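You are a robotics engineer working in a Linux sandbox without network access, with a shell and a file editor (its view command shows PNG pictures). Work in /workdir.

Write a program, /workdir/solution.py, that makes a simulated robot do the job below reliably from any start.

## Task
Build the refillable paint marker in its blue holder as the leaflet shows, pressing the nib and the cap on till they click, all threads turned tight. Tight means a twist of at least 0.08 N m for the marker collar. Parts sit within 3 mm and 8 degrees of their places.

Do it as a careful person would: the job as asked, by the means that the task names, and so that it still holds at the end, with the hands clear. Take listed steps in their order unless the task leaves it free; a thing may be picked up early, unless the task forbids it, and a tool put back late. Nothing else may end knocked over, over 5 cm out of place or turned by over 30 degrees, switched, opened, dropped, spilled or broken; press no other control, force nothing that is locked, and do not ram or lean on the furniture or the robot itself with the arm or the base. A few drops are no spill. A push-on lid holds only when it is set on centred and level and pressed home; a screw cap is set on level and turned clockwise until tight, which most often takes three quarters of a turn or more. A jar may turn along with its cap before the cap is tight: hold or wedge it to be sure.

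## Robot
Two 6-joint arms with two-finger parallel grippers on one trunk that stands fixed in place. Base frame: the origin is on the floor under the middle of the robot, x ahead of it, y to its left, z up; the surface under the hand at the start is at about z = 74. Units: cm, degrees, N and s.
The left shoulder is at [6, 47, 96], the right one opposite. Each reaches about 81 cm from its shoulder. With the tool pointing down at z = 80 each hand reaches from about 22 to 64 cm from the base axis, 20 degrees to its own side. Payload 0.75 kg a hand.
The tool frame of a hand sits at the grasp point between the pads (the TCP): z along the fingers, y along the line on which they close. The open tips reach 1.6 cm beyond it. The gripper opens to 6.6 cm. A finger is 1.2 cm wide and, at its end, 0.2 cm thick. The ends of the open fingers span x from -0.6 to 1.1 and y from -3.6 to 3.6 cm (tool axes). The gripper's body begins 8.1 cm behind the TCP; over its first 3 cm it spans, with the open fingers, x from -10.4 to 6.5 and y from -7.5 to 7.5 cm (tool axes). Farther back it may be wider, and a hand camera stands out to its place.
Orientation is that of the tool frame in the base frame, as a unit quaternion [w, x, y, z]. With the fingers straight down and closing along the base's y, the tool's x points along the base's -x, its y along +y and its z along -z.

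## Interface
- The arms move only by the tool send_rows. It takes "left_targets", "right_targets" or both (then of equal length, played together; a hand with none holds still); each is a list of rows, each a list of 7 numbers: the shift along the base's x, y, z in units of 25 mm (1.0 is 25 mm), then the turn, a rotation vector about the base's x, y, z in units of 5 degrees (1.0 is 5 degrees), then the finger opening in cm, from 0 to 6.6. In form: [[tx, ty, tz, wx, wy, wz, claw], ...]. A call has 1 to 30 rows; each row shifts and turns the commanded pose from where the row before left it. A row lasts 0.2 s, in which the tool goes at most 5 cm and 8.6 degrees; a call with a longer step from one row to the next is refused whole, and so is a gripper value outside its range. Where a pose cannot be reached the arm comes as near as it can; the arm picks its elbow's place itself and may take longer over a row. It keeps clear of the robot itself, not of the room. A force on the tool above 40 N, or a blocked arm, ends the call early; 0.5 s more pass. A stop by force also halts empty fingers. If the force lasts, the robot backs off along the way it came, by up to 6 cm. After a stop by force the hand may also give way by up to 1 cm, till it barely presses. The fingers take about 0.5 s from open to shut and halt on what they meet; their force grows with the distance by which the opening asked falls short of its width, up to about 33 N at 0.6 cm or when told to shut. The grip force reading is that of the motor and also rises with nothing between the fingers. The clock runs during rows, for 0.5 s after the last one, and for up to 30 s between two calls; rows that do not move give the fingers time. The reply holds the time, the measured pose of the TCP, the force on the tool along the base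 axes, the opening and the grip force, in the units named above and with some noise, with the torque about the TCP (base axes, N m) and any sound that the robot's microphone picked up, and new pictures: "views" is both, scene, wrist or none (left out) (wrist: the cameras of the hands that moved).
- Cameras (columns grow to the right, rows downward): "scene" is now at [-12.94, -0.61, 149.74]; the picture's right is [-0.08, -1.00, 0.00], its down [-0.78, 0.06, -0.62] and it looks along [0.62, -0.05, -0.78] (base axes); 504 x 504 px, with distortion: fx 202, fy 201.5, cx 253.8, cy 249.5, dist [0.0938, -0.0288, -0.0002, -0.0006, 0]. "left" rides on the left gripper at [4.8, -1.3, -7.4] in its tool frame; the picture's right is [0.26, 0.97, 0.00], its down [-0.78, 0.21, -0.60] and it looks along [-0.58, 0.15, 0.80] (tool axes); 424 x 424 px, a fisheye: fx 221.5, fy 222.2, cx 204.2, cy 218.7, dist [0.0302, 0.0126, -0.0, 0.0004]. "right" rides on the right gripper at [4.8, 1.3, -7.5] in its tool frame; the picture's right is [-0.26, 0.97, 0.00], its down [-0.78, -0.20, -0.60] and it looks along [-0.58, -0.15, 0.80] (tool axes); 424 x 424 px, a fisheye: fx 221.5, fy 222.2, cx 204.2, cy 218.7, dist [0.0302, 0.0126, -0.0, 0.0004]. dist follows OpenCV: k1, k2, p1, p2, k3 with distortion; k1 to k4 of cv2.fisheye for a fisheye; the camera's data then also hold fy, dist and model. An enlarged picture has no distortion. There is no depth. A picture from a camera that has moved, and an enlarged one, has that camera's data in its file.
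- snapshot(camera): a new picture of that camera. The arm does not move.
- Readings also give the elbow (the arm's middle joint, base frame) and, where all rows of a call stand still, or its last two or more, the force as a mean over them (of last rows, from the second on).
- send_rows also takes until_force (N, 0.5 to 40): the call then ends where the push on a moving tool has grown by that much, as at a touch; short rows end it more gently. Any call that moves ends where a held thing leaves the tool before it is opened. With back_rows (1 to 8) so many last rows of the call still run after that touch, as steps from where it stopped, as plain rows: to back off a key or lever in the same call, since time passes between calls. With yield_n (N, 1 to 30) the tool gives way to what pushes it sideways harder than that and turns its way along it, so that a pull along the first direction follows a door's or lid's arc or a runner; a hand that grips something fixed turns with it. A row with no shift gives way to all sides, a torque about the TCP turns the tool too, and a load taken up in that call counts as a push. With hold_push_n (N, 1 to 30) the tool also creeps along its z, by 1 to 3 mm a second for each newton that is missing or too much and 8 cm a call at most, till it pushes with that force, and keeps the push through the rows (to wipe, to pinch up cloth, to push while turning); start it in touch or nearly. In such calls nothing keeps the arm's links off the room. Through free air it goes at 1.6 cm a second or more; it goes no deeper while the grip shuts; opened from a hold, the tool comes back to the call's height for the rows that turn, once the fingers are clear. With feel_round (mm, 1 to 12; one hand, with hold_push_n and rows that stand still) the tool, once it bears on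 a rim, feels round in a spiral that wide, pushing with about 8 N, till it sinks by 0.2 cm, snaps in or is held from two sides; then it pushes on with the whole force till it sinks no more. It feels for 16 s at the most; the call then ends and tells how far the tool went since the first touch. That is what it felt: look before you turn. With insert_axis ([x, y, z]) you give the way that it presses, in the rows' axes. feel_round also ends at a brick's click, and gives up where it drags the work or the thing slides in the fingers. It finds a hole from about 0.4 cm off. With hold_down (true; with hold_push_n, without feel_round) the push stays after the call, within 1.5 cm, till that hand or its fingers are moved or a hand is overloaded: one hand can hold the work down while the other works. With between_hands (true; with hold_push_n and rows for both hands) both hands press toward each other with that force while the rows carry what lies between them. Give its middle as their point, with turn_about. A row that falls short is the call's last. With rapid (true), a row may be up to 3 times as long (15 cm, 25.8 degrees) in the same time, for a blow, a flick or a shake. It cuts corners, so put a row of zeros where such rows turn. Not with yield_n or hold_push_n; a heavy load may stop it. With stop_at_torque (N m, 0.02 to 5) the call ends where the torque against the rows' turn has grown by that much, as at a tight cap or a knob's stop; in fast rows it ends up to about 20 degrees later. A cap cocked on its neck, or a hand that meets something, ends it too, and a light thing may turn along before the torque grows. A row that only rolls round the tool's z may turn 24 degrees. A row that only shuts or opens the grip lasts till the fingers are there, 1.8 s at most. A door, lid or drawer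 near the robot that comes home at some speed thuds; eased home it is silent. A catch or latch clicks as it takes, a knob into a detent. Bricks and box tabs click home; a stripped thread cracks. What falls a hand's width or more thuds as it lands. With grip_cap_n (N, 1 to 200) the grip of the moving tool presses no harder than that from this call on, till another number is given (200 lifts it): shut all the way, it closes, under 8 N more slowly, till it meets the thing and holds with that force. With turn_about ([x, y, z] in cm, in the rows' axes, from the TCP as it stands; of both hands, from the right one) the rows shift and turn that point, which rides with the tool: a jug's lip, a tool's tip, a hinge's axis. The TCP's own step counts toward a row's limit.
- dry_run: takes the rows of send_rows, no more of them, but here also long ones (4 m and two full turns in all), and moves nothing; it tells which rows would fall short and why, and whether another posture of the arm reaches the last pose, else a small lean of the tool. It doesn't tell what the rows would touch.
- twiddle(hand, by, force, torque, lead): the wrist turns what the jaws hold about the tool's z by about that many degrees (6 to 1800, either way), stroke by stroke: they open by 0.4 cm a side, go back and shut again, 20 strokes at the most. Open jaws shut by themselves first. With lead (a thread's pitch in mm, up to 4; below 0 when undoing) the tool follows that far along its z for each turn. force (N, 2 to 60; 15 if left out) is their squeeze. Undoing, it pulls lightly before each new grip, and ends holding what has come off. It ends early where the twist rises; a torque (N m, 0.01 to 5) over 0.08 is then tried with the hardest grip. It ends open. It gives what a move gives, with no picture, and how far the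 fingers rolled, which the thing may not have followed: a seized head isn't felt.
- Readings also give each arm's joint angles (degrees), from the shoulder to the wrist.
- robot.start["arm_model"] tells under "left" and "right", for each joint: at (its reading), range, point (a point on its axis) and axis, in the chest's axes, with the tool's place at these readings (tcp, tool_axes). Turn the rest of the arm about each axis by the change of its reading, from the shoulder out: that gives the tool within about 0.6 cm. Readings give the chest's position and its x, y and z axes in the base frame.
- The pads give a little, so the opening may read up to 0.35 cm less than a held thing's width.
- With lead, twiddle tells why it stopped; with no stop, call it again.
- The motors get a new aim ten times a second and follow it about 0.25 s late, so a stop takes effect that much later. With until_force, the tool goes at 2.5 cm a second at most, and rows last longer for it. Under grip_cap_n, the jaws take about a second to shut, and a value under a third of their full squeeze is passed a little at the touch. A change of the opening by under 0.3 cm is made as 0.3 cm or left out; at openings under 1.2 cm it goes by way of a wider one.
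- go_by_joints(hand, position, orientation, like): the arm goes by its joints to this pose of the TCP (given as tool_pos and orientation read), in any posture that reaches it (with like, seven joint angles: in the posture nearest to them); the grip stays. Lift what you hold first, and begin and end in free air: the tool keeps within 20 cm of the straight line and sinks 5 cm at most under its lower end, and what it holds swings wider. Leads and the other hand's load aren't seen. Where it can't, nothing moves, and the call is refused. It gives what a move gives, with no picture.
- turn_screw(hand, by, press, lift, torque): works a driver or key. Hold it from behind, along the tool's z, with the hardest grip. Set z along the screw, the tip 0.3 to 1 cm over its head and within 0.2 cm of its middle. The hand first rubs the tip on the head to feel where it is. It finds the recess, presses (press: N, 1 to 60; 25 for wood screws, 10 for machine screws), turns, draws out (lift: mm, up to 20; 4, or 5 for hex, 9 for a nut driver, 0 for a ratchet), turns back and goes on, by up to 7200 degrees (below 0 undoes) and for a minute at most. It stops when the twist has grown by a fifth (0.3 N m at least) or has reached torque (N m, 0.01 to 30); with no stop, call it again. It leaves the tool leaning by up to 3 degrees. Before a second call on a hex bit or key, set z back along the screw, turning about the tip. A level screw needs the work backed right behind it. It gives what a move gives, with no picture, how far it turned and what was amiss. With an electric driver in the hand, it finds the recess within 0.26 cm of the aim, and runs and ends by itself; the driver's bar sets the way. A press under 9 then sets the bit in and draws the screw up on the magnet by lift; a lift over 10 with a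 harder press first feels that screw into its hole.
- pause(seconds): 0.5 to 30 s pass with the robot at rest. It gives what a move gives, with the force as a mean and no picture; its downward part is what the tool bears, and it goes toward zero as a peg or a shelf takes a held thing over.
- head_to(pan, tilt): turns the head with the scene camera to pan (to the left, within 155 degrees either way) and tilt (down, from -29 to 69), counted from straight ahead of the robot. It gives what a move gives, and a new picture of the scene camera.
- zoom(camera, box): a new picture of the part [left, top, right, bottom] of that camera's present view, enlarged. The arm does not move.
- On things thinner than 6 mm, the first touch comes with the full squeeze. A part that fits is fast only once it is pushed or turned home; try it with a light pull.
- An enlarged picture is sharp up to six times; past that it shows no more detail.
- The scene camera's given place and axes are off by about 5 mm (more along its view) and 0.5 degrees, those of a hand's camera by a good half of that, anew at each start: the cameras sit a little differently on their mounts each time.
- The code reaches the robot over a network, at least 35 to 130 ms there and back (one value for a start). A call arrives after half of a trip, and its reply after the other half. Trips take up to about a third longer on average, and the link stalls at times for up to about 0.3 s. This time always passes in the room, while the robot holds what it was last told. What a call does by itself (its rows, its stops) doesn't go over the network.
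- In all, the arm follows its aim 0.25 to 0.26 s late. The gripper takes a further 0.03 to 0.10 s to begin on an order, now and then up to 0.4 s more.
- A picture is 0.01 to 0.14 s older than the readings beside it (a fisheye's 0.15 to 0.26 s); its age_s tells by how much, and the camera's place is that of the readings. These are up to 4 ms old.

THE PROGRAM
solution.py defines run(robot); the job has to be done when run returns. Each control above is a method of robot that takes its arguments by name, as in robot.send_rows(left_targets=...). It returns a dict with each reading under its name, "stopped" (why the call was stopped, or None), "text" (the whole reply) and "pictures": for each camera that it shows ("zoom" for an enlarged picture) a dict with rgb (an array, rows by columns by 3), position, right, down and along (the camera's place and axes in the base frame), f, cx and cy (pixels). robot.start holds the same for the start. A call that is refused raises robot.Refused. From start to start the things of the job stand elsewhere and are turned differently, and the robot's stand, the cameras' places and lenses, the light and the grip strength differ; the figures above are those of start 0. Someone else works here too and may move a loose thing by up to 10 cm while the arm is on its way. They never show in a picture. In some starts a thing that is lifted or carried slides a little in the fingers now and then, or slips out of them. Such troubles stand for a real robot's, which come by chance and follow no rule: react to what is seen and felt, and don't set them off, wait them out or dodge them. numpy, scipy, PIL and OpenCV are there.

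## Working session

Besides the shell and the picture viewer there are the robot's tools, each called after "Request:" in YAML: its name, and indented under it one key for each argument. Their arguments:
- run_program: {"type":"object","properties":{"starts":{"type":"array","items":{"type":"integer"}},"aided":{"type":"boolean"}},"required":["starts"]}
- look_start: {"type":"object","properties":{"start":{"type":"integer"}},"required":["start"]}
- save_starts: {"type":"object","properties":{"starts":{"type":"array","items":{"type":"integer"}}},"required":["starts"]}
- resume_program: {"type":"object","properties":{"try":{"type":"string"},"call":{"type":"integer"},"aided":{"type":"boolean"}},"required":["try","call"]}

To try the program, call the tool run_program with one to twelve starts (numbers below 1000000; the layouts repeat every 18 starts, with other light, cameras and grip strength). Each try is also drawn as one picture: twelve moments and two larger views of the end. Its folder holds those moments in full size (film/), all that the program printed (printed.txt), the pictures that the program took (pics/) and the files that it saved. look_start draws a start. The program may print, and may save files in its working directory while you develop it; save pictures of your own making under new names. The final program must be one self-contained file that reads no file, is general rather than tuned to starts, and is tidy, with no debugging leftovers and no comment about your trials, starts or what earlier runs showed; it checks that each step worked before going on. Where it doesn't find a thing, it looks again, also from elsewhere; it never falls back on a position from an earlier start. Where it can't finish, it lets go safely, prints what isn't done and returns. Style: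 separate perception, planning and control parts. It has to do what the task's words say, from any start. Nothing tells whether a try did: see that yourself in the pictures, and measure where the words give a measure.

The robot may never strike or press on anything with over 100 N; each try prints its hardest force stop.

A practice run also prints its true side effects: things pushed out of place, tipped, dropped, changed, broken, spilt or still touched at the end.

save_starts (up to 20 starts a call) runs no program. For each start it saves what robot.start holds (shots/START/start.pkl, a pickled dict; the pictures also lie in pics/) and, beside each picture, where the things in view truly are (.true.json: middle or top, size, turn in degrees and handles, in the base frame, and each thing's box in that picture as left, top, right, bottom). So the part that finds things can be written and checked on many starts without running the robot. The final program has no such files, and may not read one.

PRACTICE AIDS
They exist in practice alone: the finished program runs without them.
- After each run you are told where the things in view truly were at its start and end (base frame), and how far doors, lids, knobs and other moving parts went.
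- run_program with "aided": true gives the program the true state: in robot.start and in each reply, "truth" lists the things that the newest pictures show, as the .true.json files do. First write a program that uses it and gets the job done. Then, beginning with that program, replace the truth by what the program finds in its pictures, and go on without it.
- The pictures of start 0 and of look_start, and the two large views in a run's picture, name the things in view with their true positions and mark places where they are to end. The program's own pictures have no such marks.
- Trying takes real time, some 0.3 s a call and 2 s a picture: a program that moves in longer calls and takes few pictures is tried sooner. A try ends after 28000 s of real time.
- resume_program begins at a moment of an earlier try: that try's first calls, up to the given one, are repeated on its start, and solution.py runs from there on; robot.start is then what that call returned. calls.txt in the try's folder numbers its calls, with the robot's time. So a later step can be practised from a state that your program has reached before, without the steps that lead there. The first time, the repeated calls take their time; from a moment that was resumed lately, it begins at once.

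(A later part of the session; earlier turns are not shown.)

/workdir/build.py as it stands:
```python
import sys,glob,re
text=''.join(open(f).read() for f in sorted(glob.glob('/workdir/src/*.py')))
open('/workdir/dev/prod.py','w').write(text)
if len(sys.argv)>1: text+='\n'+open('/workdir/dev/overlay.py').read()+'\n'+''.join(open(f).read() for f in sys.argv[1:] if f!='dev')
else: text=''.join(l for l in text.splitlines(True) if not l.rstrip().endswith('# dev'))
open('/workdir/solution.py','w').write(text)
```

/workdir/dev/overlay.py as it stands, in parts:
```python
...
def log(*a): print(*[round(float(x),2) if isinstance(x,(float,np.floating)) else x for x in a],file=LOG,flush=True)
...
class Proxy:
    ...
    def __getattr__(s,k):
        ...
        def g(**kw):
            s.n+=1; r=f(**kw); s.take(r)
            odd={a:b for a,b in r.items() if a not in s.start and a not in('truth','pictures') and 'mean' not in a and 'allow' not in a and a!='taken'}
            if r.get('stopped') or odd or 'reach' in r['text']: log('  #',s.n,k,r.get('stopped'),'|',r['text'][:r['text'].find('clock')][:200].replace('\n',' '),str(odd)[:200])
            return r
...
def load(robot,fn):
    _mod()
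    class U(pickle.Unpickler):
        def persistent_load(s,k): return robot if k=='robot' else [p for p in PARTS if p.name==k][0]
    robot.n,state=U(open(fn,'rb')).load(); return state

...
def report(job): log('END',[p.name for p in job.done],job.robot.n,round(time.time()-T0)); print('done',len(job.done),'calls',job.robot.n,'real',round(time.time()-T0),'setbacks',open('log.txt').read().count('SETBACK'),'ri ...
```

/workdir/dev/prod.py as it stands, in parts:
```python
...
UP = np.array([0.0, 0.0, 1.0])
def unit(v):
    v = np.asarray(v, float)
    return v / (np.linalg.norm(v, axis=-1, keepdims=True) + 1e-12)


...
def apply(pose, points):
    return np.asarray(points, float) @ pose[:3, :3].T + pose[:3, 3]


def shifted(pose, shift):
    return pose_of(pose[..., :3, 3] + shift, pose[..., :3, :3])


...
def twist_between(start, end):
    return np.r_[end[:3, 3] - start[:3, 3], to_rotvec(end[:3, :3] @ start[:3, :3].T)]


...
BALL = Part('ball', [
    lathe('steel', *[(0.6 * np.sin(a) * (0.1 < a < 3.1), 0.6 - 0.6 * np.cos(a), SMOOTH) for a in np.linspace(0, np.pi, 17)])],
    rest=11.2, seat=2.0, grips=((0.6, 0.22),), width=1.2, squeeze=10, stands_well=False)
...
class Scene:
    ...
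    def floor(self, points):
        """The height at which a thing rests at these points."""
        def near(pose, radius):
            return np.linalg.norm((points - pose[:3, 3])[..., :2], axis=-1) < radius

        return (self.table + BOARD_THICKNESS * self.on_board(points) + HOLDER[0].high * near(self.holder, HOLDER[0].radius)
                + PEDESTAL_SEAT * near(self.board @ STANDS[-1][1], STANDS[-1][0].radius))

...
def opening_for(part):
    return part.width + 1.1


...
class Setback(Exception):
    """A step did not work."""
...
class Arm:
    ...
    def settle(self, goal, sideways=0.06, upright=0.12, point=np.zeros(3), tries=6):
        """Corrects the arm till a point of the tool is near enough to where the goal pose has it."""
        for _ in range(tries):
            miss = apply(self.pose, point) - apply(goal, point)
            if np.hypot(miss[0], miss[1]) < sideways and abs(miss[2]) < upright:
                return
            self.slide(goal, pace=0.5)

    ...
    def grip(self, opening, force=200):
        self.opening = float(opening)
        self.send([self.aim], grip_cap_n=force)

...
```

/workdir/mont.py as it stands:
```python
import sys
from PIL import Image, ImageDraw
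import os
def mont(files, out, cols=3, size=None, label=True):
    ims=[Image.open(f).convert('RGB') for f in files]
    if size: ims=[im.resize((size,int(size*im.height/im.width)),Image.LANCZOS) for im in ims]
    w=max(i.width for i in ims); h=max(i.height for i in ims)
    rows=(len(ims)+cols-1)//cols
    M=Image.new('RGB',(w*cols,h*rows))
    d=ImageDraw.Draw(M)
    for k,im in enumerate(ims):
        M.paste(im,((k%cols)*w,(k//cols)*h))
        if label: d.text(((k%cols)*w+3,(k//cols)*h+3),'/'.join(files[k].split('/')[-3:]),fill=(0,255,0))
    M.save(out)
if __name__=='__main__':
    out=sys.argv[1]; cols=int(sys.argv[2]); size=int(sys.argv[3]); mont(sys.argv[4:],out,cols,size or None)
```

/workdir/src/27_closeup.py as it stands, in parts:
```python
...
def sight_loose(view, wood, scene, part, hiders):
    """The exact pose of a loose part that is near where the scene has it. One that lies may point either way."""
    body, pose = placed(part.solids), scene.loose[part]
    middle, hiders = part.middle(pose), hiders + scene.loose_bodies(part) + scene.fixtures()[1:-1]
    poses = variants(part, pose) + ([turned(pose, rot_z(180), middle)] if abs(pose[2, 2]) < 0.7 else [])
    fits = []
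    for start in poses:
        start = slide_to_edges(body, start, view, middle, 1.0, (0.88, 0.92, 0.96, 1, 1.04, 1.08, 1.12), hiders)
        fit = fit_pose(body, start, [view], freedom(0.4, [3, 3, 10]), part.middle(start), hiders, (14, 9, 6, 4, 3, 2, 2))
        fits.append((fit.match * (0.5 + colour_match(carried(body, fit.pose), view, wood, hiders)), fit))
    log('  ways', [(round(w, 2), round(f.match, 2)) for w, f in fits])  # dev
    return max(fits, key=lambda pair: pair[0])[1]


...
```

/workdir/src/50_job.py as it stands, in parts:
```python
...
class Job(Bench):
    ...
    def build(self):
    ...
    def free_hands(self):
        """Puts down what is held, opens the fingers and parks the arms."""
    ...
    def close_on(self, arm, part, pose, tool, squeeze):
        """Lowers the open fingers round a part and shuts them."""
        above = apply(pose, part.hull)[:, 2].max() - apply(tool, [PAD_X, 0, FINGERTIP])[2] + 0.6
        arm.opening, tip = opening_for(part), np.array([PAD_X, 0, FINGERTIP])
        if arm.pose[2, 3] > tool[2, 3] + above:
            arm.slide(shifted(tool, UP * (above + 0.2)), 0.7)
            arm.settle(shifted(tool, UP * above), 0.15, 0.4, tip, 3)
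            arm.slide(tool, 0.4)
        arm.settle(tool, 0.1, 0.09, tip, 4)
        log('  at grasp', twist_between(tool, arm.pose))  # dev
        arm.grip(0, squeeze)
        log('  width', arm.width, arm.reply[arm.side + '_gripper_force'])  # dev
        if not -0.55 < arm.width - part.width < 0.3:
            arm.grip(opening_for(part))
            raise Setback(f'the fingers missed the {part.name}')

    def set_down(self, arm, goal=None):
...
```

```bash
cd /workdir/runs/020_start7 && cat log.txt | cut -c1-220 | head -150; ls
```

```text
  # 4 zoom None | 6.07 times; it has an f, cx and cy of its ow {'6.07 times; it has an f, cx and cy of its own': ''}
  # 5 zoom None | 6.10 times; it has an f, cx and cy of its ow {'6.10 times; it has an f, cx and cy of its own': ''}
  # 6 zoom None | 6.08 times; it has an f, cx and cy of its ow {'6.08 times; it has an f, cx and cy of its own': ''}
board 0.58 [40.53  7.36 75.28]
holder 0.77 [-0.09  0.01  0.   -0.   -0.    0.25]
  found cap 0.72 (array([45.12, -4.6 , 78.09]), array([-0.01,  0.01,  1.  ]))
  found barrel 0.37 (array([33.51, -5.41, 80.23]), array([-0.01,  0.  ,  1.  ]))
  found foam ring 0.55 (array([47.64, 17.46, 75.74]), array([0., 0., 1.]))
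  found valve 0.64 (array([31.38, 14.24, 77.28]), array([-0.02,  0.  ,  1.  ]))
  found collar 0.51 (array([28.03, -2.64, 77.53]), array([-0.01,  0.  ,  1.  ]))
  found nib 0.57 (array([36.21, 14.95, 76.93]), array([-0.01,  0.01,  1.  ]))
  found ball 0.49 (array([28.43, 21.27, 76.88]), array([0., 0., 1.]))
LEG barrel left 1.32 lean 19.62 None
loc left 0.88 [ 0.73 -0.51  0.42 -1.78 -1.38  1.46] [0.07 0.06 0.04 0.17 0.24 0.12]
loc left 0.87 [ 0.01 -0.09 -0.01  0.33 -0.11  0.06] [0.08 0.05 0.04 0.13 0.24 0.17]
loc left 0.88 [ 0.03 -0.1  -0.05  0.52  0.22  0.2 ] [0.07 0.05 0.06 0.16 0.22 0.12]
loc left 0.88 [-0.05 -0.21  0.15  0.08  0.05  0.26] [0.06 0.09 0.03 0.25 0.18 0.16]
  # 16 zoom None | 2.70 times; it has an f, cx and cy of its ow {'2.70 times; it has an f, cx and cy of its own': ''}
  ways [(0.78, 0.72), (0.77, 0.72), (0.77, 0.72)]
loose barrel 0.72 [0.13 0.15 0.15] [-0.01  0.    1.  ] above floor 0.15
  at grasp [ 0.08 -0.    0.05 -0.05 -0.06  0.16]
  width 2.65 25.0
loc left 0.84 [-0.01 -0.02 -0.01 -0.02  0.11 -0.03] [0.06 0.05 0.05 0.22 0.23 0.16]
  # 27 zoom None | 1.45 times; it has an f, cx and cy of its ow {'1.45 times; it has an f, cx and cy of its own': ''}
marker 0.81 [ 0.03  0.05  0.09 -0.2  -0.26  0.03] [0.01 0.01 0.02 0.2  0.19 0.86]
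held barrel 0.69 2.65 [-0.16 -0.06  0.01  0.61 -0.41 -0.1 ] [0.01 0.02 0.02 0.19 0.15 1.17]
  enter [ 0.06 -0.12  4.28] -> [-0.09  0.17  3.28] IN [-1.9, 1.7, 0.1]
  down [-0.13  0.09  2.75] [4.9, -6.1, -1.9]
  down [-0.1   0.14  2.1 ] [0.6, -0.1, 1.7]
  down [-0.09  0.19  1.74] [-1.2, 0.7, 2.8]
  # 34 zoom None | 1.94 times; it has an f, cx and cy of its ow {'1.94 times; it has an f, cx and cy of its own': ''}
held barrel 0.71 2.65 [-0.17  0.03  0.04 -0.26 -1.45  0.  ] [0.01 0.01 0.02 0.16 0.14 2.59]
  down seen [0.   0.04 1.76]
  # 37 zoom None | 2.90 times; it has an f, cx and cy of its ow {'2.90 times; it has an f, cx and cy of its own': ''}
marker 0.8 [-0.02  0.04  0.06 -0.18 -0.31 -0.24] [0.02 0.02 0.03 0.14 0.12 0.42]
fitted barrel 0.67 [-0.01  0.02  1.73] 0.74 truth ([39.5, 7.6, 81.7], -90.0, 0)
DONE barrel 37
saved barrel 37
  # 39 zoom None | 6.07 times; it has an f, cx and cy of its ow {'6.07 times; it has an f, cx and cy of its own': ''}
  # 40 zoom None | 6.10 times; it has an f, cx and cy of its ow {'6.10 times; it has an f, cx and cy of its own': ''}
  # 41 zoom None | 6.09 times; it has an f, cx and cy of its ow {'6.09 times; it has an f, cx and cy of its own': ''}
holder 0.7 [-0.09  0.05 -0.   -0.   -0.    0.28]
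  found cap 0.72 (array([45.13, -4.58, 78.09]), array([-0.01,  0.01,  1.  ]))
  found foam ring 0.54 (array([47.66, 17.47, 75.74]), array([0., 0., 1.]))
  found valve 0.64 (array([31.41, 14.25, 77.28]), array([-0.02,  0.  ,  1.  ]))
  found collar 0.48 (array([28.06, -2.63, 77.54]), array([-0.01,  0.01,  1.  ]))
  found nib 0.56 (array([36.24, 14.97, 76.93]), array([-0.01,  0.01,  1.  ]))
  found ball 0.47 (array([28.43, 21.27, 76.88]), array([0., 0., 1.]))
LEG ball left 0.98 lean 10.0 None
loc left 0.75 [-0.08 -0.08 -0.01 -0.04  0.36 -0.15] [0.03 0.02 0.03 0.08 0.17 0.09]
  # 44 zoom None | 5.15 times; it has an f, cx and cy of its ow {'5.15 times; it has an f, cx and cy of its own': ''}
  ways [(0.54, 0.56)]
loose ball 0.56 [ 0.06 -0.14 -0.26] [-0. -0.  1.] above floor -0.26
  at grasp [ 0.09  0.02 -0.01 -0.17 -0.07 -0.37]
  width 1.52 9.7
SETBACK ball the fingers missed the ball
  # 52 zoom None | 6.07 times; it has an f, cx and cy of its ow {'6.07 times; it has an f, cx and cy of its own': ''}
  # 53 zoom None | 6.10 times; it has an f, cx and cy of its ow {'6.10 times; it has an f, cx and cy of its own': ''}
  # 54 zoom None | 6.09 times; it has an f, cx and cy of its ow {'6.09 times; it has an f, cx and cy of its own': ''}
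holder 0.69 [-0.08  0.05 -0.   -0.   -0.    0.28]
  found cap 0.72 (array([45.13, -4.58, 78.1 ]), array([-0.01,  0.01,  1.  ]))
  found foam ring 0.55 (array([47.66, 17.46, 75.74]), array([0.  , 0.01, 1.  ]))
  found valve 0.62 (array([31.41, 14.26, 77.28]), array([-0.02,  0.  ,  1.  ]))
  found collar 0.47 (array([28.06, -2.62, 77.54]), array([-0.01,  0.  ,  1.  ]))
  found nib 0.63 (array([36.22, 14.97, 76.93]), array([-0.01,  0.  ,  1.  ]))
  found ball 0.38 (array([28.49, 21.14, 76.62]), array([0., 0., 1.]))
LEG ball left 1.14 lean 0.0 None
loc left 0.7 [-0.05  0.01 -0.02  0.02  0.08  0.01] [0.03 0.04 0.04 0.18 0.22 0.1 ]
  # 57 zoom None | 5.39 times; it has an f, cx and cy of its ow {'5.39 times; it has an f, cx and cy of its own': ''}
  ways [(0.73, 0.73)]
loose ball 0.73 [-0.    0.13  0.01] [ 0.01 -0.01  1.  ] above floor -0.25
  at grasp [-0.03  0.05  0.    0.06  0.09  0.07]
  width 1.55 9.9
SETBACK ball the fingers missed the ball
  # 65 zoom None | 6.07 times; it has an f, cx and cy of its ow {'6.07 times; it has an f, cx and cy of its own': ''}
  # 66 zoom None | 6.10 times; it has an f, cx and cy of its ow {'6.10 times; it has an f, cx and cy of its own': ''}
  # 67 zoom None | 6.09 times; it has an f, cx and cy of its ow {'6.09 times; it has an f, cx and cy of its own': ''}
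holder 0.7 [-0.09  0.05 -0.   -0.   -0.    0.55]
  found cap 0.74 (array([45.13, -4.58, 78.1 ]), array([-0.01,  0.01,  1.  ]))
  found foam ring 0.54 (array([47.66, 17.47, 75.74]), array([0.01, 0.01, 1.  ]))
  found valve 0.64 (array([31.41, 14.25, 77.28]), array([-0.02,  0.  ,  1.  ]))
  found collar 0.48 (array([28.06, -2.62, 77.54]), array([-0.01,  0.01,  1.  ]))
  found nib 0.62 (array([36.22, 14.97, 76.93]), array([-0.01,  0.  ,  1.  ]))
  found ball 0.42 (array([28.49, 21.26, 76.63]), array([0., 0., 1.]))
LEG ball left 1.14 lean 0.0 None
loc left 0.72 [-0.05  0.05 -0.05  0.07  0.05 -0.03] [0.03 0.04 0.04 0.17 0.23 0.11]
  # 70 zoom None | 5.35 times; it has an f, cx and cy of its ow {'5.35 times; it has an f, cx and cy of its own': ''}
  ways [(0.68, 0.68)]
loose ball 0.68 [-0.01  0.03 -0.04] [ 0.01 -0.01  1.  ] above floor -0.29
  at grasp [0.06 0.   0.04 0.24 0.17 0.22]
  width 1.55 9.6
SETBACK ball the fingers missed the ball
  # 81 zoom None | 6.07 times; it has an f, cx and cy of its ow {'6.07 times; it has an f, cx and cy of its own': ''}
  # 82 zoom None | 6.10 times; it has an f, cx and cy of its ow {'6.10 times; it has an f, cx and cy of its own': ''}
  # 83 zoom None | 6.09 times; it has an f, cx and cy of its ow {'6.09 times; it has an f, cx and cy of its own': ''}
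holder 0.7 [-0.08  0.04 -0.   -0.   -0.    0.32]
  found cap 0.73 (array([45.13, -4.58, 78.11]), array([-0.01,  0.01,  1.  ]))
  found foam ring 0.56 (array([47.66, 17.46, 75.74]), array([0.01, 0.01, 1.  ]))
  found valve 0.63 (array([31.41, 14.26, 77.28]), array([-0.02,  0.  ,  1.  ]))
  found collar 0.48 (array([28.06, -2.62, 77.54]), array([-0.01,  0.01,  1.  ]))
  found nib 0.64 (array([36.23, 14.97, 76.93]), array([-0.01, -0.  ,  1.  ]))
  found ball 0.43 (array([28.48, 21.29, 76.6 ]), array([0., 0., 1.]))
LEG ball left 1.14 lean 0.0 None
loc left 0.69 [ 0.02  0.01 -0.04 -0.02  0.11  0.03] [0.03 0.04 0.04 0.18 0.22 0.11]
  # 86 zoom None | 5.31 times; it has an f, cx and cy of its ow {'5.31 times; it has an f, cx and cy of its own': ''}
  ways [(0.67, 0.66)]
loose ball 0.66 [-0.   -0.02  0.01] [ 0.01 -0.01  1.  ] above floor -0.28
  at grasp [ 0.   -0.04  0.03  0.04  0.02  0.07]
  width 1.55 9.9
SETBACK ball the fingers missed the ball
  # 96 zoom None | 6.07 times; it has an f, cx and cy of its ow {'6.07 times; it has an f, cx and cy of its own': ''}
  # 97 zoom None | 6.10 times; it has an f, cx and cy of its ow {'6.10 times; it has an f, cx and cy of its own': ''}
  # 98 zoom None | 6.09 times; it has an f, cx and cy of its ow {'6.09 times; it has an f, cx and cy of its own': ''}
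holder 0.71 [-0.08  0.05 -0.   -0.   -0.    0.41]
  found cap 0.72 (array([45.12, -4.58, 78.11]), array([-0.01,  0.01,  1.  ]))
  found foam ring 0.57 (array([47.66, 17.46, 75.74]), array([0.01, 0.01, 1.  ]))
  found valve 0.62 (array([31.41, 14.26, 77.28]), array([-0.02,  0.  ,  1.  ]))
  found collar 0.48 (array([28.06, -2.62, 77.54]), array([-0.01,  0.01,  1.  ]))
  found nib 0.64 (array([36.23, 14.97, 76.93]), array([-0.01, -0.  ,  1.  ]))
  found ball 0.43 (array([28.48, 21.27, 76.6 ]), array([0., 0., 1.]))
LEG ball left 1.14 lean 0.0 None
loc left 0.69 [ 0.   -0.03 -0.02 -0.   -0.08  0.02] [0.03 0.04 0.04 0.17 0.22 0.1 ]
  # 101 zoom None | 5.35 times; it has an f, cx and cy of its ow {'5.35 times; it has an f, cx and cy of its own': ''}
  ways [(0.7, 0.71)]
loose ball 0.71 [-0.01  0.02 -0.  ] [ 0.01 -0.01  1.  ] above floor -0.28
  at grasp [-0.02 -0.04 -0.01 -0.11  0.21 -0.03]
  width 1.55 10.5
SETBACK ball the fingers missed the ball
  # 114 zoom None | 6.07 times; it has an f, cx and cy of its ow {'6.07 times; it has an f, cx and cy of its own': ''}
  # 115 zoom None | 6.10 times; it has an f, cx and cy of its ow {'6.10 times; it has an f, cx and cy of its own': ''}
  # 116 zoom None | 6.09 times; it has an f, cx and cy of its ow {'6.09 times; it has an f, cx and cy of its own': ''}
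holder 0.69 [-0.08  0.04 -0.   -0.   -0.    0.08]
  found cap 0.72 (array([45.12, -4.58, 78.12]), array([-0.01,  0.01,  1.  ]))
  found foam ring 0.55 (array([47.66, 17.46, 75.74]), array([0.01, 0.01, 1.  ]))
  found valve 0.62 (array([31.41, 14.26, 77.28]), array([-0.02,  0.  ,  1.  ]))
  found collar 0.49 (array([28.06, -2.62, 77.54]), array([-0.01,  0.01,  1.  ]))
  found nib 0.68 (array([36.23, 14.97, 76.93]), array([-0.01, -0.  ,  1.  ]))
  found ball 0.43 (array([28.46, 21.29, 76.6 ]), array([0., 0., 1.]))
LEG ball left 1.14 lean 0.0 None
loc left 0.71 [ 0.01  0.   -0.01  0.    0.03 -0.02] [0.03 0.04 0.04 0.17 0.22 0.11]
  # 119 zoom None | 5.35 times; it has an f, cx and cy of its ow {'5.35 times; it has an f, cx and cy of its own': ''}
  ways [(0.7, 0.7)]
loose ball 0.7 [ 0.01 -0.02  0.01] [ 0.01 -0.01  1.  ] above floor -0.27
  at grasp [ 0.02 -0.05 -0.02  0.04  0.02 -0.03]
  width 1.55 7.8
SETBACK ball the fingers missed the ball
END ['barrel'] 127 302
barrel.pkl
calls.txt
d001_survey.jpg
d002_loose_barrel.jpg
d003_hover_barrel.jpg
d004_down_barrel.jpg
d005_fitted_barrel.jpg
d006_survey.jpg
d007_loose_ball.jpg
d008_survey.jpg
d009_loose_ball.jpg
d010_survey.jpg
d011_loose_ball.jpg
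d012_survey.jpg
d013_loose_ball.jpg
d014_survey.jpg
d015_loose_ball.jpg
d016_survey.jpg
d017_loose_ball.jpg
film
film.png
log.txt
pics
printed.txt
solution.py
```

```bash
cd /workdir/runs/020_start7 && python3 ../../mont.py /tmp/m.jpg 3 500 d001_survey.jpg d002* d003* d005* d007* d009*; grep -n "truth" -m3 log.txt; cat ../../dev/e3.py | grep -n -i "ball" | head -20
```

```text
36:fitted barrel 0.67 [-0.01  0.02  1.73] 0.74 truth ([39.5, 7.6, 81.7], -90.0, 0)
6:        S.loose[p]=pose_of([*t['centre'][:2],76.2 if p is BALL else z],rot_z(t['yaw']+90))
```

View /tmp/m.jpg

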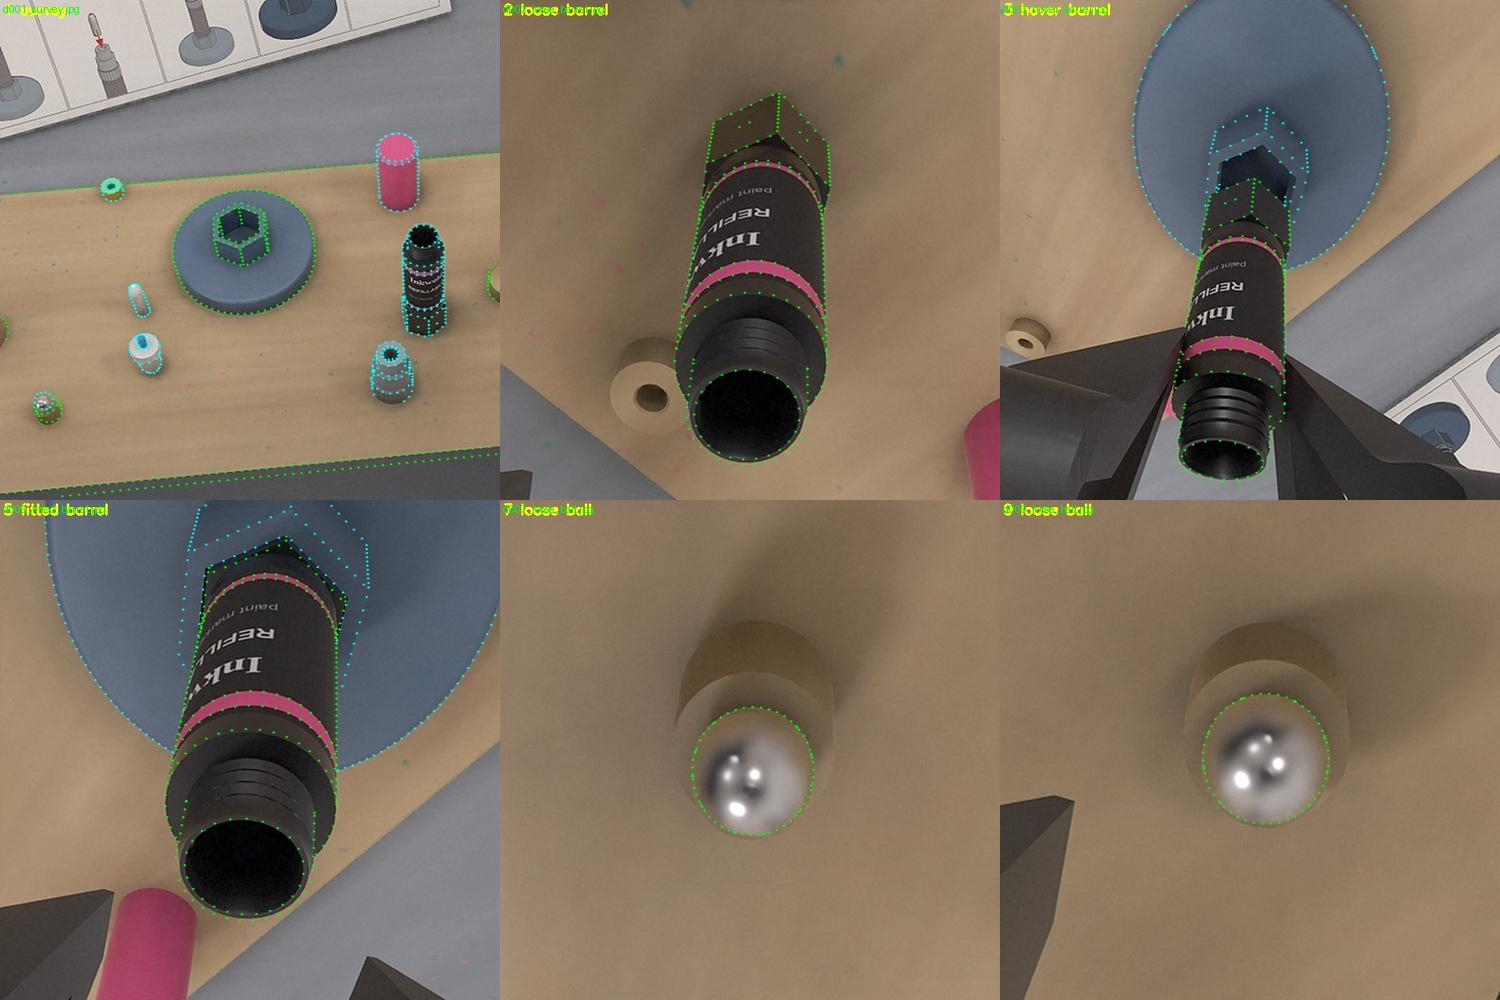

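```bash
cd /workdir && python3 - <<'E'
import re
p='dev/overlay.py'; s=open(p).read()
s=s.replace("and a!='taken'}","and a!='taken' and 'times;' not in a}")
open(p,'w').write(s)
p='src/27_closeup.py'; s=open(p).read()
s=s.replace("""    return max(fits, key=lambda pair: pair[0])[1]
""","""    fit = max(fits, key=lambda pair: pair[0])[1]
    middle, ray = part.middle(fit.pose), unit(part.middle(fit.pose) - view.eye)
    gap = apply(fit.pose, part.hull)[:, 2].min() - scene.floor(middle)
    log('  gap', gap, fit.doubt)  # dev
    if abs(gap) < 0.6:
        fit.pose = shifted(fit.pose, ray * gap / -ray[2] * (1.0 if part is BALL else 0.5))
    return fit
""")
open(p,'w').write(s)
p='src/50_job.py'; s=open(p).read()
s=s.replace("""        arm.settle(tool, 0.1, 0.09, tip, 4)
        log('  at grasp', twist_between(tool, arm.pose))  # dev
        arm.grip(0, squeeze)
        log('  width', arm.width, arm.reply[arm.side + '_gripper_force'])  # dev
        if not -0.55 < arm.width - part.width < 0.3:
            arm.grip(opening_for(part))
            raise Setback(f'the fingers missed the {part.name}')
""","""        for higher in (0, 0.15, 0.3):
            arm.settle(shifted(tool, UP * higher), 0.1, 0.08, tip, 4)
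            log('  at grasp', twist_between(tool, arm.pose))  # dev
            arm.grip(0, squeeze)
            log('  width', arm.width, arm.reply[arm.side + '_gripper_force'])  # dev
            excess = arm.width - part.width
            if -0.55 < excess < 0.2:
                return
            arm.grip(opening_for(part))
            if excess < 0:
                break
        raise Setback(f'the fingers missed the {part.name}')
""")
open(p,'w').write(s)
E
cat > dev/resume.py <<'E'
def run(robot):
    robot=Proxy(robot); job,=load(robot,PKL)
    try: job.build()
    except Setback as setback: print('Not done',setback)
    job.free_hands(); report(job)
E
cat > res.sh <<'E'
#!/bin/bash
# usage: res.sh runs/020_start7 barrel [script]
cd /workdir; echo "PKL='/workdir/$1/$2.pkl'" > tmp/pkl.py; python3 build.py tmp/pkl.py ${3:-dev/resume.py}; grep "saved $2" $1/log.txt
E
chmod +x res.sh; ./res.sh runs/020_start7 barrel; sed -n 1,5p runs/020_start7/calls.txt | cut -c1-150;  sed -n 36,39p runs/020_start7/calls.txt | cut -c1-150
```

```text
saved barrel 37
1 2.9 s send_rows
2 6.2 s send_rows
3 6.2 s snapshot
4 6.6 s zoom
5 6.7 s zoom
36 67.0 s send_rows
37 67.1 s zoom
38 72.4 s send_rows
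39 72.5 s zoom
```

Request:
resume_program:
  try: "runs/020_start7"
  call: 37
  aided: true

```text
start 7: the program ran to its end; ended at 610 s after 364 calls; force stops 0; side effects: none; picture: runs/021_start7/film.png
truly, at the start (base frame, cm): marker barrel middle [32.6, -5.2, 80.1], turned -84.0 degrees; mixing ball middle [27.5, 21.5, 76.8], turned 90.0 degrees; marker valve middle [30.6, 14.4, 77.2], turned 96.0 degrees; foam ring middle [46.6, 17.5, 75.6], turned -2.0 degrees; marker collar middle [27.2, -2.4, 77.4], turned -33.0 degrees; felt nib middle [35.4, 15.1, 76.8], turned 17.0 degrees; broad marker cap middle [44.0, -4.4, 78.0], turned 9.0 degrees; marker holder middle [39.5, 7.5, 77.1], turned -90.0 degrees; marker parts board middle [34.5, 7.5, 75.8], turned -90.0 degrees; marker leaflet middle [67.8, 12.0, 87.3], turned -75.0 degrees
truly, at the end (base frame, cm): marker barrel middle [39.5, 7.5, 81.7], turned -94.0 degrees; marker collar middle [39.5, 7.5, 87.6], turned 22.0 degrees; broad marker cap middle [39.5, 7.5, 89.7], turned -1.0 degrees
done 7 calls 401 real 993 setbacks 0 rims 2
```

```bash
cd /workdir/runs/021_start7 && grep -v "found" log.txt | cut -c1-200; ls
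```

```text
holder 0.7 [-0.09  0.05 -0.   -0.   -0.    0.62]
LEG ball left 0.98 lean 10.0 None
loc left 0.75 [-0.07 -0.1   0.   -0.02  0.25 -0.08] [0.03 0.02 0.03 0.09 0.17 0.09]
  ways [(0.57, 0.59)]
  gap -0.28 [ 0.01  0.03  0.07  2.79  2.81 10.  ]
loose ball 0.59 [ 0.03 -0.   -0.  ] [-0.   -0.01  1.  ] above floor 0.0
  at grasp [-0.05  0.05 -0.03 -0.11 -0.04 -0.19]
  width 1.07 11.7
loc left 0.74 [ 0.01 -0.02 -0.02  0.1  -0.03  0.03] [0.05 0.03 0.06 0.16 0.18 0.17]
marker 0.66 [-0.03  0.05  0.09 -0.19 -0.12 -0.22] [0.01 0.01 0.03 0.06 0.07 0.47]
held ball 0.89 1.07 [-0.01  0.03 -0.03 -0.01 -0.52  0.  ] [0.03 0.02 0.05 4.08 3.51 3.  ]
  ball at [-0.03 -0.06 11.36]
  # 59 send_rows None |  {'heard': 'thud'}
ball truth ([39.6, 7.5, 77.8], 140.0, 27)
DONE ball 62
saved ball 62
holder 0.76 [-0.08  0.04 -0.   -0.   -0.    0.2 ]
LEG valve left 0.6 lean 9.31 None
loc left 0.74 [-0.02  0.01 -0.02  0.05  0.29  0.  ] [0.04 0.04 0.04 0.13 0.2  0.12]
  ways [(1.33, 0.98)]
  gap 0.21 [0.01 0.01 0.02 0.17 0.16 9.99]
loose valve 0.98 [ 0.16 -0.04  0.11] [-0.01  0.01  1.  ] above floor 0.1
  at grasp [-0.01  0.04 -0.05  0.16  0.14  0.13]
  width 1.9 24.7
loc left 0.77 [ 0.05  0.01 -0.01 -0.05 -0.04 -0.03] [0.06 0.05 0.07 0.19 0.22 0.15]
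marker 0.67 [-0.06  0.02  0.06  0.   -0.08 -0.09] [0.01 0.01 0.03 0.08 0.08 0.65]
held valve 0.85 1.9 [ 0.07 -0.05 -0.06  1.23 -0.08 -0.19] [0.02 0.01 0.03 0.18 0.21 3.  ]
  enter [ 0.03 -0.07 11.57] -> [-0.06  0.04 10.71] IN [-1.1, 1.2, 1.7]
  down [-0.05  0.08  9.83] [4.0, -3.9, 1.1]
  down [-0.01  0.06  9.49] [3.5, -4.4, 3.5]
held valve 0.84 1.9 [-0.02  0.    0.01 -0.05 -0.28  0.01] [0.01 0.   0.01 0.16 0.2  3.  ]
  down seen [0.   0.05 9.48]
marker 0.71 [-0.04  0.02  0.05 -0.12 -0.07 -0.26] [0.01 0.01 0.03 0.07 0.08 0.61]
fitted valve 1.0 [-0.06  0.05  9.49] 1.28 truth ([39.5, 7.5, 86.5], 106.0, 0)
loc left 0.82 [ 0.13 -0.1   0.09  0.29  0.29  0.1 ] [0.04 0.03 0.06 0.15 0.14 0.14]
CLASP valve left 10.0 0.0
marker 0.68 [-0.03  0.01  0.05 -0.04 -0.1  -0.34] [0.01 0.01 0.03 0.07 0.08 0.69]
fitted valve 1.0 [-0.05  0.05  9.49] 1.13 truth ([39.5, 7.5, 86.5], 106.0, 0)
DONE valve 94
saved valve 94
holder 0.71 [-0.09  0.04 -0.   -0.   -0.    0.44]
LEG foam ring left 0.59 lean 9.98 None
loc left 0.85 [ 0.   -0.09 -0.09  0.05 -0.29 -0.14] [0.04 0.03 0.03 0.16 0.45 0.14]
  ways [(1.08, 0.92)]
  gap 0.02 [ 0.01  0.    0.02  0.28  0.28 10.  ]
loose foam ring 0.92 [-0.02 -0.01  0.01] [-0.  0.  1.] above floor 0.01
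  at grasp [ 0.01  0.08  0.07 -0.22 -0.05  0.54]
  width 1.25 4.8
loc left 0.76 [-0.01 -0.    0.02  0.04  0.03 -0.04] [0.05 0.03 0.06 0.14 0.16 0.15]
marker 0.68 [ 0.01  0.02  0.04 -0.03 -0.09 -0.2 ] [0.01 0.01 0.03 0.07 0.08 0.62]
held foam ring 0.61 1.25 [-0.04  0.04  0.06  0.94 -0.16 -0.16] [0.03 0.02 0.04 0.69 0.6  3.  ]
  enter [ 0.07 -0.06 13.95] -> [-0.02  0.13 12.46] IN [-2.6, 4.3, 0.3]
held foam ring 0.83 1.25 [-0.4   0.07  0.58  0.28 -5.58  0.01] [0.02 0.02 0.04 0.5  0.45 2.96]
  down seen [ 0.35 -0.18 11.95]
marker 0.65 [-0.04  0.    0.03 -0.11 -0.05 -0.35] [0.01 0.01 0.03 0.07 0.07 0.65]
fitted foam ring 0.9 [-0.02  0.05 12.32] 0.12 truth ([39.5, 7.6, 87.9], -28.0, 0)
DONE foam ring 120
saved ring 120
holder 0.67 [-0.09  0.04 -0.   -0.   -0.    0.33]
LEG collar left 0.79 lean 19.71 None
loc left 0.93 [-0.01  0.02  0.01 -0.26  0.12  0.09] [0.09 0.1  0.13 0.53 0.22 0.27]
  ways [(0.89, 0.74)]
  gap 0.06 [ 0.    0.01  0.02  0.2   0.14 10.  ]
loose collar 0.74 [0.2  0.01 0.03] [-0.  0.  1.] above floor 0.03
  at grasp [ 0.03  0.03 -0.15  0.08 -0.02  0.15]
  width 2.62 25.2
loc left 0.76 [-0.02  0.01  0.01  0.14 -0.07  0.1 ] [0.05 0.03 0.06 0.12 0.15 0.19]
marker 0.74 [ 0.01  0.01  0.06 -0.21 -0.12 -0.34] [0.02 0.02 0.04 0.1  0.1  1.13]
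held collar 0.82 2.62 [-0.03  0.02 -0.14  1.05 -0.02 -0.38] [0.01 0.01 0.01 0.23 0.24 3.  ]
  enter [ 0.07 -0.02 12.81] -> [ 0.17 -0.12 12.32] RIM [-0.1, -1.1, 3.3]
marker 0.7 [-0.01  0.    0.04 -0.02 -0.11 -0.47] [0.02 0.02 0.04 0.1  0.1  0.97]
held collar 0.79 2.62 [-0.   -0.01  0.    0.07  0.02 -0.03] [0.01 0.01 0.01 0.23 0.23 3.  ]
  enter [ 0.07 -0.1  12.95] -> [ 0.05 -0.05 12.21] RIM [-3.2, 3.4, 4.8]
marker 0.73 [ 0.   -0.    0.07  0.05 -0.   -0.43] [0.02 0.02 0.04 0.1  0.1  1.08]
held collar 0.81 2.62 [-0.    0.01  0.   -0.11  0.    0.04] [0.01 0.01 0.01 0.23 0.24 3.  ]
  enter [ 0.05 -0.07 12.88] -> [-0.01  0.05 11.64] IN [-3.7, 4.2, 0.1]
  down [ 0.13 -0.07 11.5 ] [5.0, -5.4, -0.6]
  down [ 0.02  0.05 11.1 ] [0.7, -1.4, 3.6]
held collar 0.75 2.62 [ 0.01  0.   -0.01 -0.04 -0.29  0.01] [0.01 0.01 0.01 0.14 0.14 3.  ]
  down seen [ 0.01  0.06 11.11]
marker 0.7 [-0.06  0.06  0.05 -0.42 -0.24 -0.72] [0.01 0.01 0.04 0.08 0.09 1.04]
fitted collar 0.77 [-0.02  0.02 11.16] 0.47 truth ([39.5, 7.6, 88.5], 26.0, 0)
loc left 0.76 [ 0.14 -0.08 -0.02  0.13  0.26  0.05] [0.04 0.03 0.05 0.09 0.12 0.13]
CLASP collar left 10.0 120.0
marker 0.69 [-0.07  0.11  0.01 -0.34 -0.33 -1.23] [0.02 0.01 0.03 0.07 0.08 0.83]
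fitted collar 0.74 [-0.02  0.   11.18] 0.42 truth ([39.5, 7.6, 88.5], 26.0, 0)
  at grasp [ 0.02 -0.05 -0.   -0.22 -0.12  0.09]
  width 2.65 13.9
  twists [ 0.01  0.02 -0.   -0.03] [-4.6, 4.1, 1.0]
marker 0.76 [ 0.03  0.05  0.08 -0.07 -0.07 -0.  ] [0.02 0.01 0.04 0.07 0.1  1.01]
fitted collar 0.74 [-0.03  0.01 11.  ] 0.2 truth ([39.5, 7.5, 88.4], -94.0, 0)
  at grasp [ 0.04  0.02 -0.07  0.04  0.   -0.23]
  width 2.65 14.8
  twists [0.01 0.05 0.02 0.03] [-4.3, 3.5, -0.3]
marker 0.76 [ 0.    0.05  0.07 -0.07  0.02 -0.01] [0.02 0.01 0.04 0.07 0.1  0.98]
fitted collar 0.73 [-0.03  0.01 10.91] 0.19 truth ([39.5, 7.5, 88.3], 146.0, 0)
  at grasp [-0.04  0.08  0.05 -0.22  0.1  -0.02]
  width 2.65 15.1
  twists [ 0.03  0.03 -0.02 -0.01] [-4.6, 5.4, 2.2]
marker 0.72 [ 0.    0.04  0.09 -0.06 -0.05 -0.14] [0.02 0.01 0.04 0.07 0.1  0.96]
fitted collar 0.71 [-0.02 -0.   10.8 ] 0.25 truth ([39.5, 7.5, 88.2], 27.0, 0)
  at grasp [ 0.01 -0.01  0.01  0.34  0.03  0.14]
  width 2.65 14.7
  twists [0.02 0.05 0.01 0.03] [-5.4, 5.7, 1.8]
marker 0.74 [ 0.02  0.01  0.05 -0.03  0.03 -0.19] [0.02 0.01 0.04 0.07 0.1  0.96]
fitted collar 0.77 [-0.03  0.01 10.7 ] 0.23 truth ([39.5, 7.5, 88.1], -94.0, 0)
  at grasp [ 0.09  0.03 -0.04  0.24  0.25 -0.09]
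  width 2.65 14.5
  twists [-0.01 -0.   -0.01  0.01] [-6.1, 4.8, 2.4]
marker 0.72 [ 0.02 -0.01  0.07  0.01  0.01  0.17] [0.02 0.01 0.04 0.08 0.09 0.96]
fitted collar 0.73 [-0.02  0.01 10.59] 0.26 truth ([39.5, 7.5, 88.0], 147.0, 0)
  at grasp [-0.05  0.07 -0.2  -0.1   0.   -0.02]
  width 2.65 14.5
  twists [0.01 0.03 0.04 0.06] [-5.7, 5.6, 1.2]
marker 0.75 [ 0.04  0.02  0.08 -0.12 -0.02 -0.14] [0.02 0.01 0.04 0.08 0.09 0.93]
fitted collar 0.74 [-0.02  0.01 10.48] 0.2 truth ([39.5, 7.5, 87.9], 27.0, 0)
  at grasp [ 0.03 -0.01  0.05 -0.07 -0.11 -0.25]
  width 2.65 15.3
  twists [ 0.04 -0.01  0.05  0.03] [-4.3, 4.6, 2.1]
marker 0.73 [ 0.04  0.02  0.07 -0.08 -0.05  0.14] [0.02 0.01 0.04 0.08 0.09 0.98]
fitted collar 0.74 [-0.02  0.02 10.39] 0.27 truth ([39.5, 7.5, 87.8], -94.0, 0)
  at grasp [-0.01  0.04 -0.08  0.13  0.13 -0.11]
  width 2.65 14.4
  twists [0.03 0.01 0.   0.01] [-4.5, 5.2, 0.4]
marker 0.76 [ 0.05  0.03  0.06 -0.09 -0.01 -0.12] [0.02 0.01 0.03 0.08 0.09 0.95]
fitted collar 0.73 [-0.03  0.01 10.31] 0.22 truth ([39.5, 7.5, 87.7], 148.0, 0)
  at grasp [-0.04  0.03  0.03 -0.01  0.01  0.22]
  width 2.67 14.1
  twists [ 0.03 -0.02  0.02  0.2 ] [-5.0, 5.6, 0.5]
marker 0.76 [ 0.04  0.05  0.07 -0.1  -0.06 -0.42] [0.02 0.01 0.03 0.08 0.09 0.89]
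fitted collar 0.73 [-0.02  0.01 10.2 ] 0.25 truth ([39.5, 7.5, 87.6], 31.0, 0)
  at grasp [ 0.    0.03  0.05  0.13  0.25 -0.11]
  width 2.67 14.5
  twists [ 0.03 -0.    0.01  0.15] [-2.8, -0.4, 0.8]
marker 0.74 [ 0.04  0.03  0.06  0.01 -0.01 -0.34] [0.02 0.01 0.03 0.07 0.09 0.92]
fitted collar 0.72 [-0.03  0.01 10.2 ] 0.24 truth ([39.5, 7.5, 87.6], 23.0, 0)
  at grasp [ 0.01 -0.03 -0.02 -0.18 -0.12 -0.26]
  width 2.65 14.4
  twists [ 0.03  0.06 -0.01 -0.  ] [-5.6, 4.4, -0.1]
marker 0.73 [ 0.02  0.05  0.06 -0.06 -0.05 -0.27] [0.02 0.01 0.03 0.08 0.09 0.9 ]
fitted collar 0.71 [-0.02  0.   10.2 ] 0.28 truth ([39.5, 7.5, 87.6], 21.0, 0)
  at grasp [-0.12  0.06 -0.13  0.25  0.03 -0.11]
  width 2.67 14.9
  twists [-0.01  0.05  0.04  0.03] [-5.8, 5.5, 0.8]
marker 0.74 [ 0.04  0.    0.08 -0.06 -0.02 -0.42] [0.02 0.01 0.03 0.07 0.09 0.92]
fitted collar 0.74 [-0.02  0.   10.2 ] 0.24 truth ([39.5, 7.5, 87.6], 21.0, 0)
  at grasp [ 0.05  0.03 -0.02  0.13  0.24 -0.11]
  width 2.65 14.2
  twists [ 0.06  0.02 -0.01  0.02] [-3.2, 4.4, 0.7]
marker 0.75 [ 0.04  0.05  0.05 -0.    0.01 -0.3 ] [0.02 0.01 0.03 0.08 0.09 0.92]
fitted collar 0.72 [-0.02  0.01 10.2 ] 0.25 truth ([39.5, 7.5, 87.6], 21.0, 0)
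DONE collar 304
saved collar 304
holder 0.69 [-0.08  0.04 -0.   -0.   -0.   -0.39]
LEG nib left 0.66 lean 9.08 None
loc left 0.64 [-0.05  0.01 -0.09  0.1  -0.23 -0.21] [0.03 0.04 0.03 0.17 0.22 0.11]
  ways [(1.25, 0.93)]
  gap 0.1 [0.02 0.   0.04 0.17 0.28 9.99]
loose nib 0.93 [ 0.15 -0.03  0.06] [ 0.01 -0.    1.  ] above floor 0.05
  at grasp [ 0.08  0.   -0.03 -0.15 -0.2   0.09]
  width 0.7 24.9
loc left 0.75 [ 0.01  0.01  0.04  0.05 -0.03 -0.07] [0.05 0.03 0.07 0.13 0.14 0.15]
marker 0.72 [-0.02  0.02  0.04 -0.08 -0.03 -0.5 ] [0.01 0.01 0.04 0.06 0.06 0.99]
held nib 0.56 0.7 [-0.    0.05 -0.06  0.11 -0.93 -0.01] [0.09 0.07 0.14 0.65 0.9  3.  ]
  enter [ 0.03 -0.07 15.15] -> [ 0.02  0.   13.92] IN [-1.5, 2.1, 0.7]
  down [ 0.11 -0.12 13.64] [5.5, -6.8, 1.0]
held nib 0.48 0.7 [ -0.52   0.02   0.08  -0.83 -10.09  -0.36] [0.1  0.08 0.16 0.76 0.76 2.83]
  down seen [ 0.46 -0.51 13.64]
marker 0.69 [-0.05  0.01  0.06 -0.06  0.04 -0.27] [0.01 0.01 0.04 0.06 0.06 1.11]
fitted nib 0.92 [-0.01 -0.01 13.54] 0.19 truth ([39.5, 7.5, 90.3], -22.0, 0)
loc left 0.78 [ 0.02 -0.01  0.04  0.05  0.06  0.03] [0.05 0.03 0.07 0.13 0.13 0.15]
CLASP nib left 10.0 0.0
marker 0.73 [-0.02  0.03  0.09 -0.06 -0.08 -0.45] [0.01 0.01 0.04 0.06 0.06 1.21]
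fitted nib 0.92 [-0.01 -0.01 13.54] 0.15 truth ([39.5, 7.5, 90.3], -22.0, 0)
  at grasp [ 0.01  0.08  0.01  0.08  0.02 -0.05]
  width 0.75 25.3
  press 2.0 [-0.    0.03 -0.09] [1.7, -1.0, 6.2] 0.75 None
  press 4.5 [-0.01  0.04 -0.11] [-1.2, 0.4, 9.8] 0.75 None
  press 7.0 [-0.02  0.05 -0.11] [-2.2, 2.5, 11.5] 0.75 None
  # 341 send_rows None |  {'heard': 'snap'}
  press 9.5 [-0.06  0.01 -0.22] [-1.6, 2.9, 14.8] 0.75 snap
marker 0.7 [-0.01  0.02  0.07 -0.    0.02 -0.42] [0.01 0.01 0.04 0.06 0.06 1.22]
fitted nib 0.89 [-0.01  0.01 13.38] 0.13 truth ([39.5, 7.5, 90.2], -22.0, 0)
DONE nib 345
saved nib 345
holder 0.67 [-0.08  0.05 -0.   -0.   -0.   -0.39]
LEG cap left 0.58 lean 29.26 None
loc left 0.84 [ 0.01 -0.07  0.18  0.53  0.58  0.6 ] [0.07 0.06 0.03 0.25 0.33 0.21]
  ways [(1.18, 0.85)]
  gap 0.24 [ 0.01  0.01  0.01  0.12  0.12 10.  ]
loose cap 0.85 [0.03 0.12 0.1 ] [-0.01  0.    1.  ] above floor 0.12
  at grasp [-0.11  0.01 -0.09  0.16  0.05  0.13]
  width 2.88 24.9
loc left 0.8 [-0.04  0.    0.01 -0.04 -0.22  0.21] [0.05 0.04 0.09 0.14 0.14 0.17]
marker 0.77 [ 0.01  0.03  0.06 -0.03  0.   -0.34] [0.03 0.02 0.06 0.1  0.11 1.55]
held cap 0.83 2.88 [-0.1  -0.   -0.15  0.35  0.13 -0.2 ] [0.01 0.01 0.01 0.16 0.16 3.  ]
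  enter [ 0.04 -0.06 13.56] -> [-0.04 -0.04 12.74] IN [-3.0, 2.8, -0.1]
  down [ 0.02 -0.05 12.38] [1.1, 0.2, 2.5]
  down [-0.   -0.13 12.34] [-0.2, -1.1, 2.4]
held cap 0.83 2.88 [ 0.   -0.01 -0.01 -0.03 -0.02  0.01] [0.01 0.01 0.01 0.1  0.1  3.  ]
  down seen [-0.01 -0.13 12.34]
marker 0.74 [-0.03  0.01  0.05  0.09 -0.03 -0.11] [0.02 0.02 0.06 0.07 0.08 1.93]
fitted cap 0.94 [-0.04  0.05 11.99] 0.15 truth ([39.5, 7.5, 89.8], 0.0, 0)
loc left 0.83 [ 0.01 -0.02  0.04 -0.01  0.13  0.  ] [0.04 0.03 0.06 0.11 0.12 0.14]
CLASP cap left 10.0 0.0
marker 0.72 [-0.01  0.03  0.07  0.06 -0.14 -0.46] [0.02 0.02 0.05 0.08 0.09 1.06]
fitted cap 0.8 [-0.03  0.04 12.02] 0.28 truth ([39.5, 7.5, 89.8], 0.0, 0)
  at grasp [-0.    0.01 -0.    0.09  0.02 -0.04]
  width 2.9 25.3
  press 2.0 [-0.02  0.03 -0.02] [-3.7, 4.0, 5.1] 2.9 None
  press 4.5 [-0.01  0.03 -0.04] [-3.7, 4.1, 8.3] 2.9 None
  press 7.0 [ 0.01  0.01 -0.04] [0.9, -1.0, 11.9] 2.9 None
  # 395 send_rows None |  {'heard': 'snap'}
  press 9.5 [-0.04  0.04 -0.16] [0.8, -0.9, 14.5] 2.9 snap
marker 0.65 [-0.03 -0.01  0.02  0.1   0.   -0.25] [0.02 0.02 0.04 0.08 0.09 1.09]
fitted cap 0.78 [-0.04  0.04 11.92] 0.17 truth ([39.5, 7.5, 89.7], -1.0, 0)
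DONE cap 399
saved cap 399
END ['barrel', 'ball', 'valve', 'foam ring', 'collar', 'nib', 'cap'] 401 993
ball.pkl
calls.txt
cap.pkl
collar.pkl
d001_survey.jpg
d002_loose_ball.jpg
d003_hover_ball.jpg
d004_bore.jpg
d005_survey.jpg
d006_loose_valve.jpg
d007_hover_valve.jpg
d008_down_valve.jpg
d009_fitted_valve.jpg
d010_fitted_valve.jpg
d011_survey.jpg
d012_loose_foam_ring.jpg
d013_hover_foam_ring.jpg
d014_down_foam_ring.jpg
d015_fitted_foam_ring.jpg
d016_survey.jpg
d017_loose_collar.jpg
d018_hover_collar.jpg
d019_hover_collar.jpg
d020_hover_collar.jpg
d021_down_collar.jpg
d022_fitted_collar.jpg
d023_fitted_collar.jpg
d024_fitted_collar.jpg
d025_fitted_collar.jpg
d026_fitted_collar.jpg
d027_fitted_collar.jpg
d028_fitted_collar.jpg
d029_fitted_collar.jpg
d030_fitted_collar.jpg
d031_fitted_collar.jpg
d032_fitted_collar.jpg
d033_fitted_collar.jpg
d034_fitted_collar.jpg
d035_fitted_collar.jpg
d036_fitted_collar.jpg
d037_survey.jpg
d038_loose_nib.jpg
d039_hover_nib.jpg
d040_down_nib.jpg
d041_fitted_nib.jpg
d042_fitted_nib.jpg
d043_fitted_nib.jpg
d044_survey.jpg
d045_loose_cap.jpg
d046_hover_cap.jpg
d047_down_cap.jpg
d048_fitted_cap.jpg
d049_fitted_cap.jpg
d050_fitted_cap.jpg
film
film.png
log.txt
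nib.pkl
pics
printed.txt
ring.pkl
solution.py
valve.pkl
```

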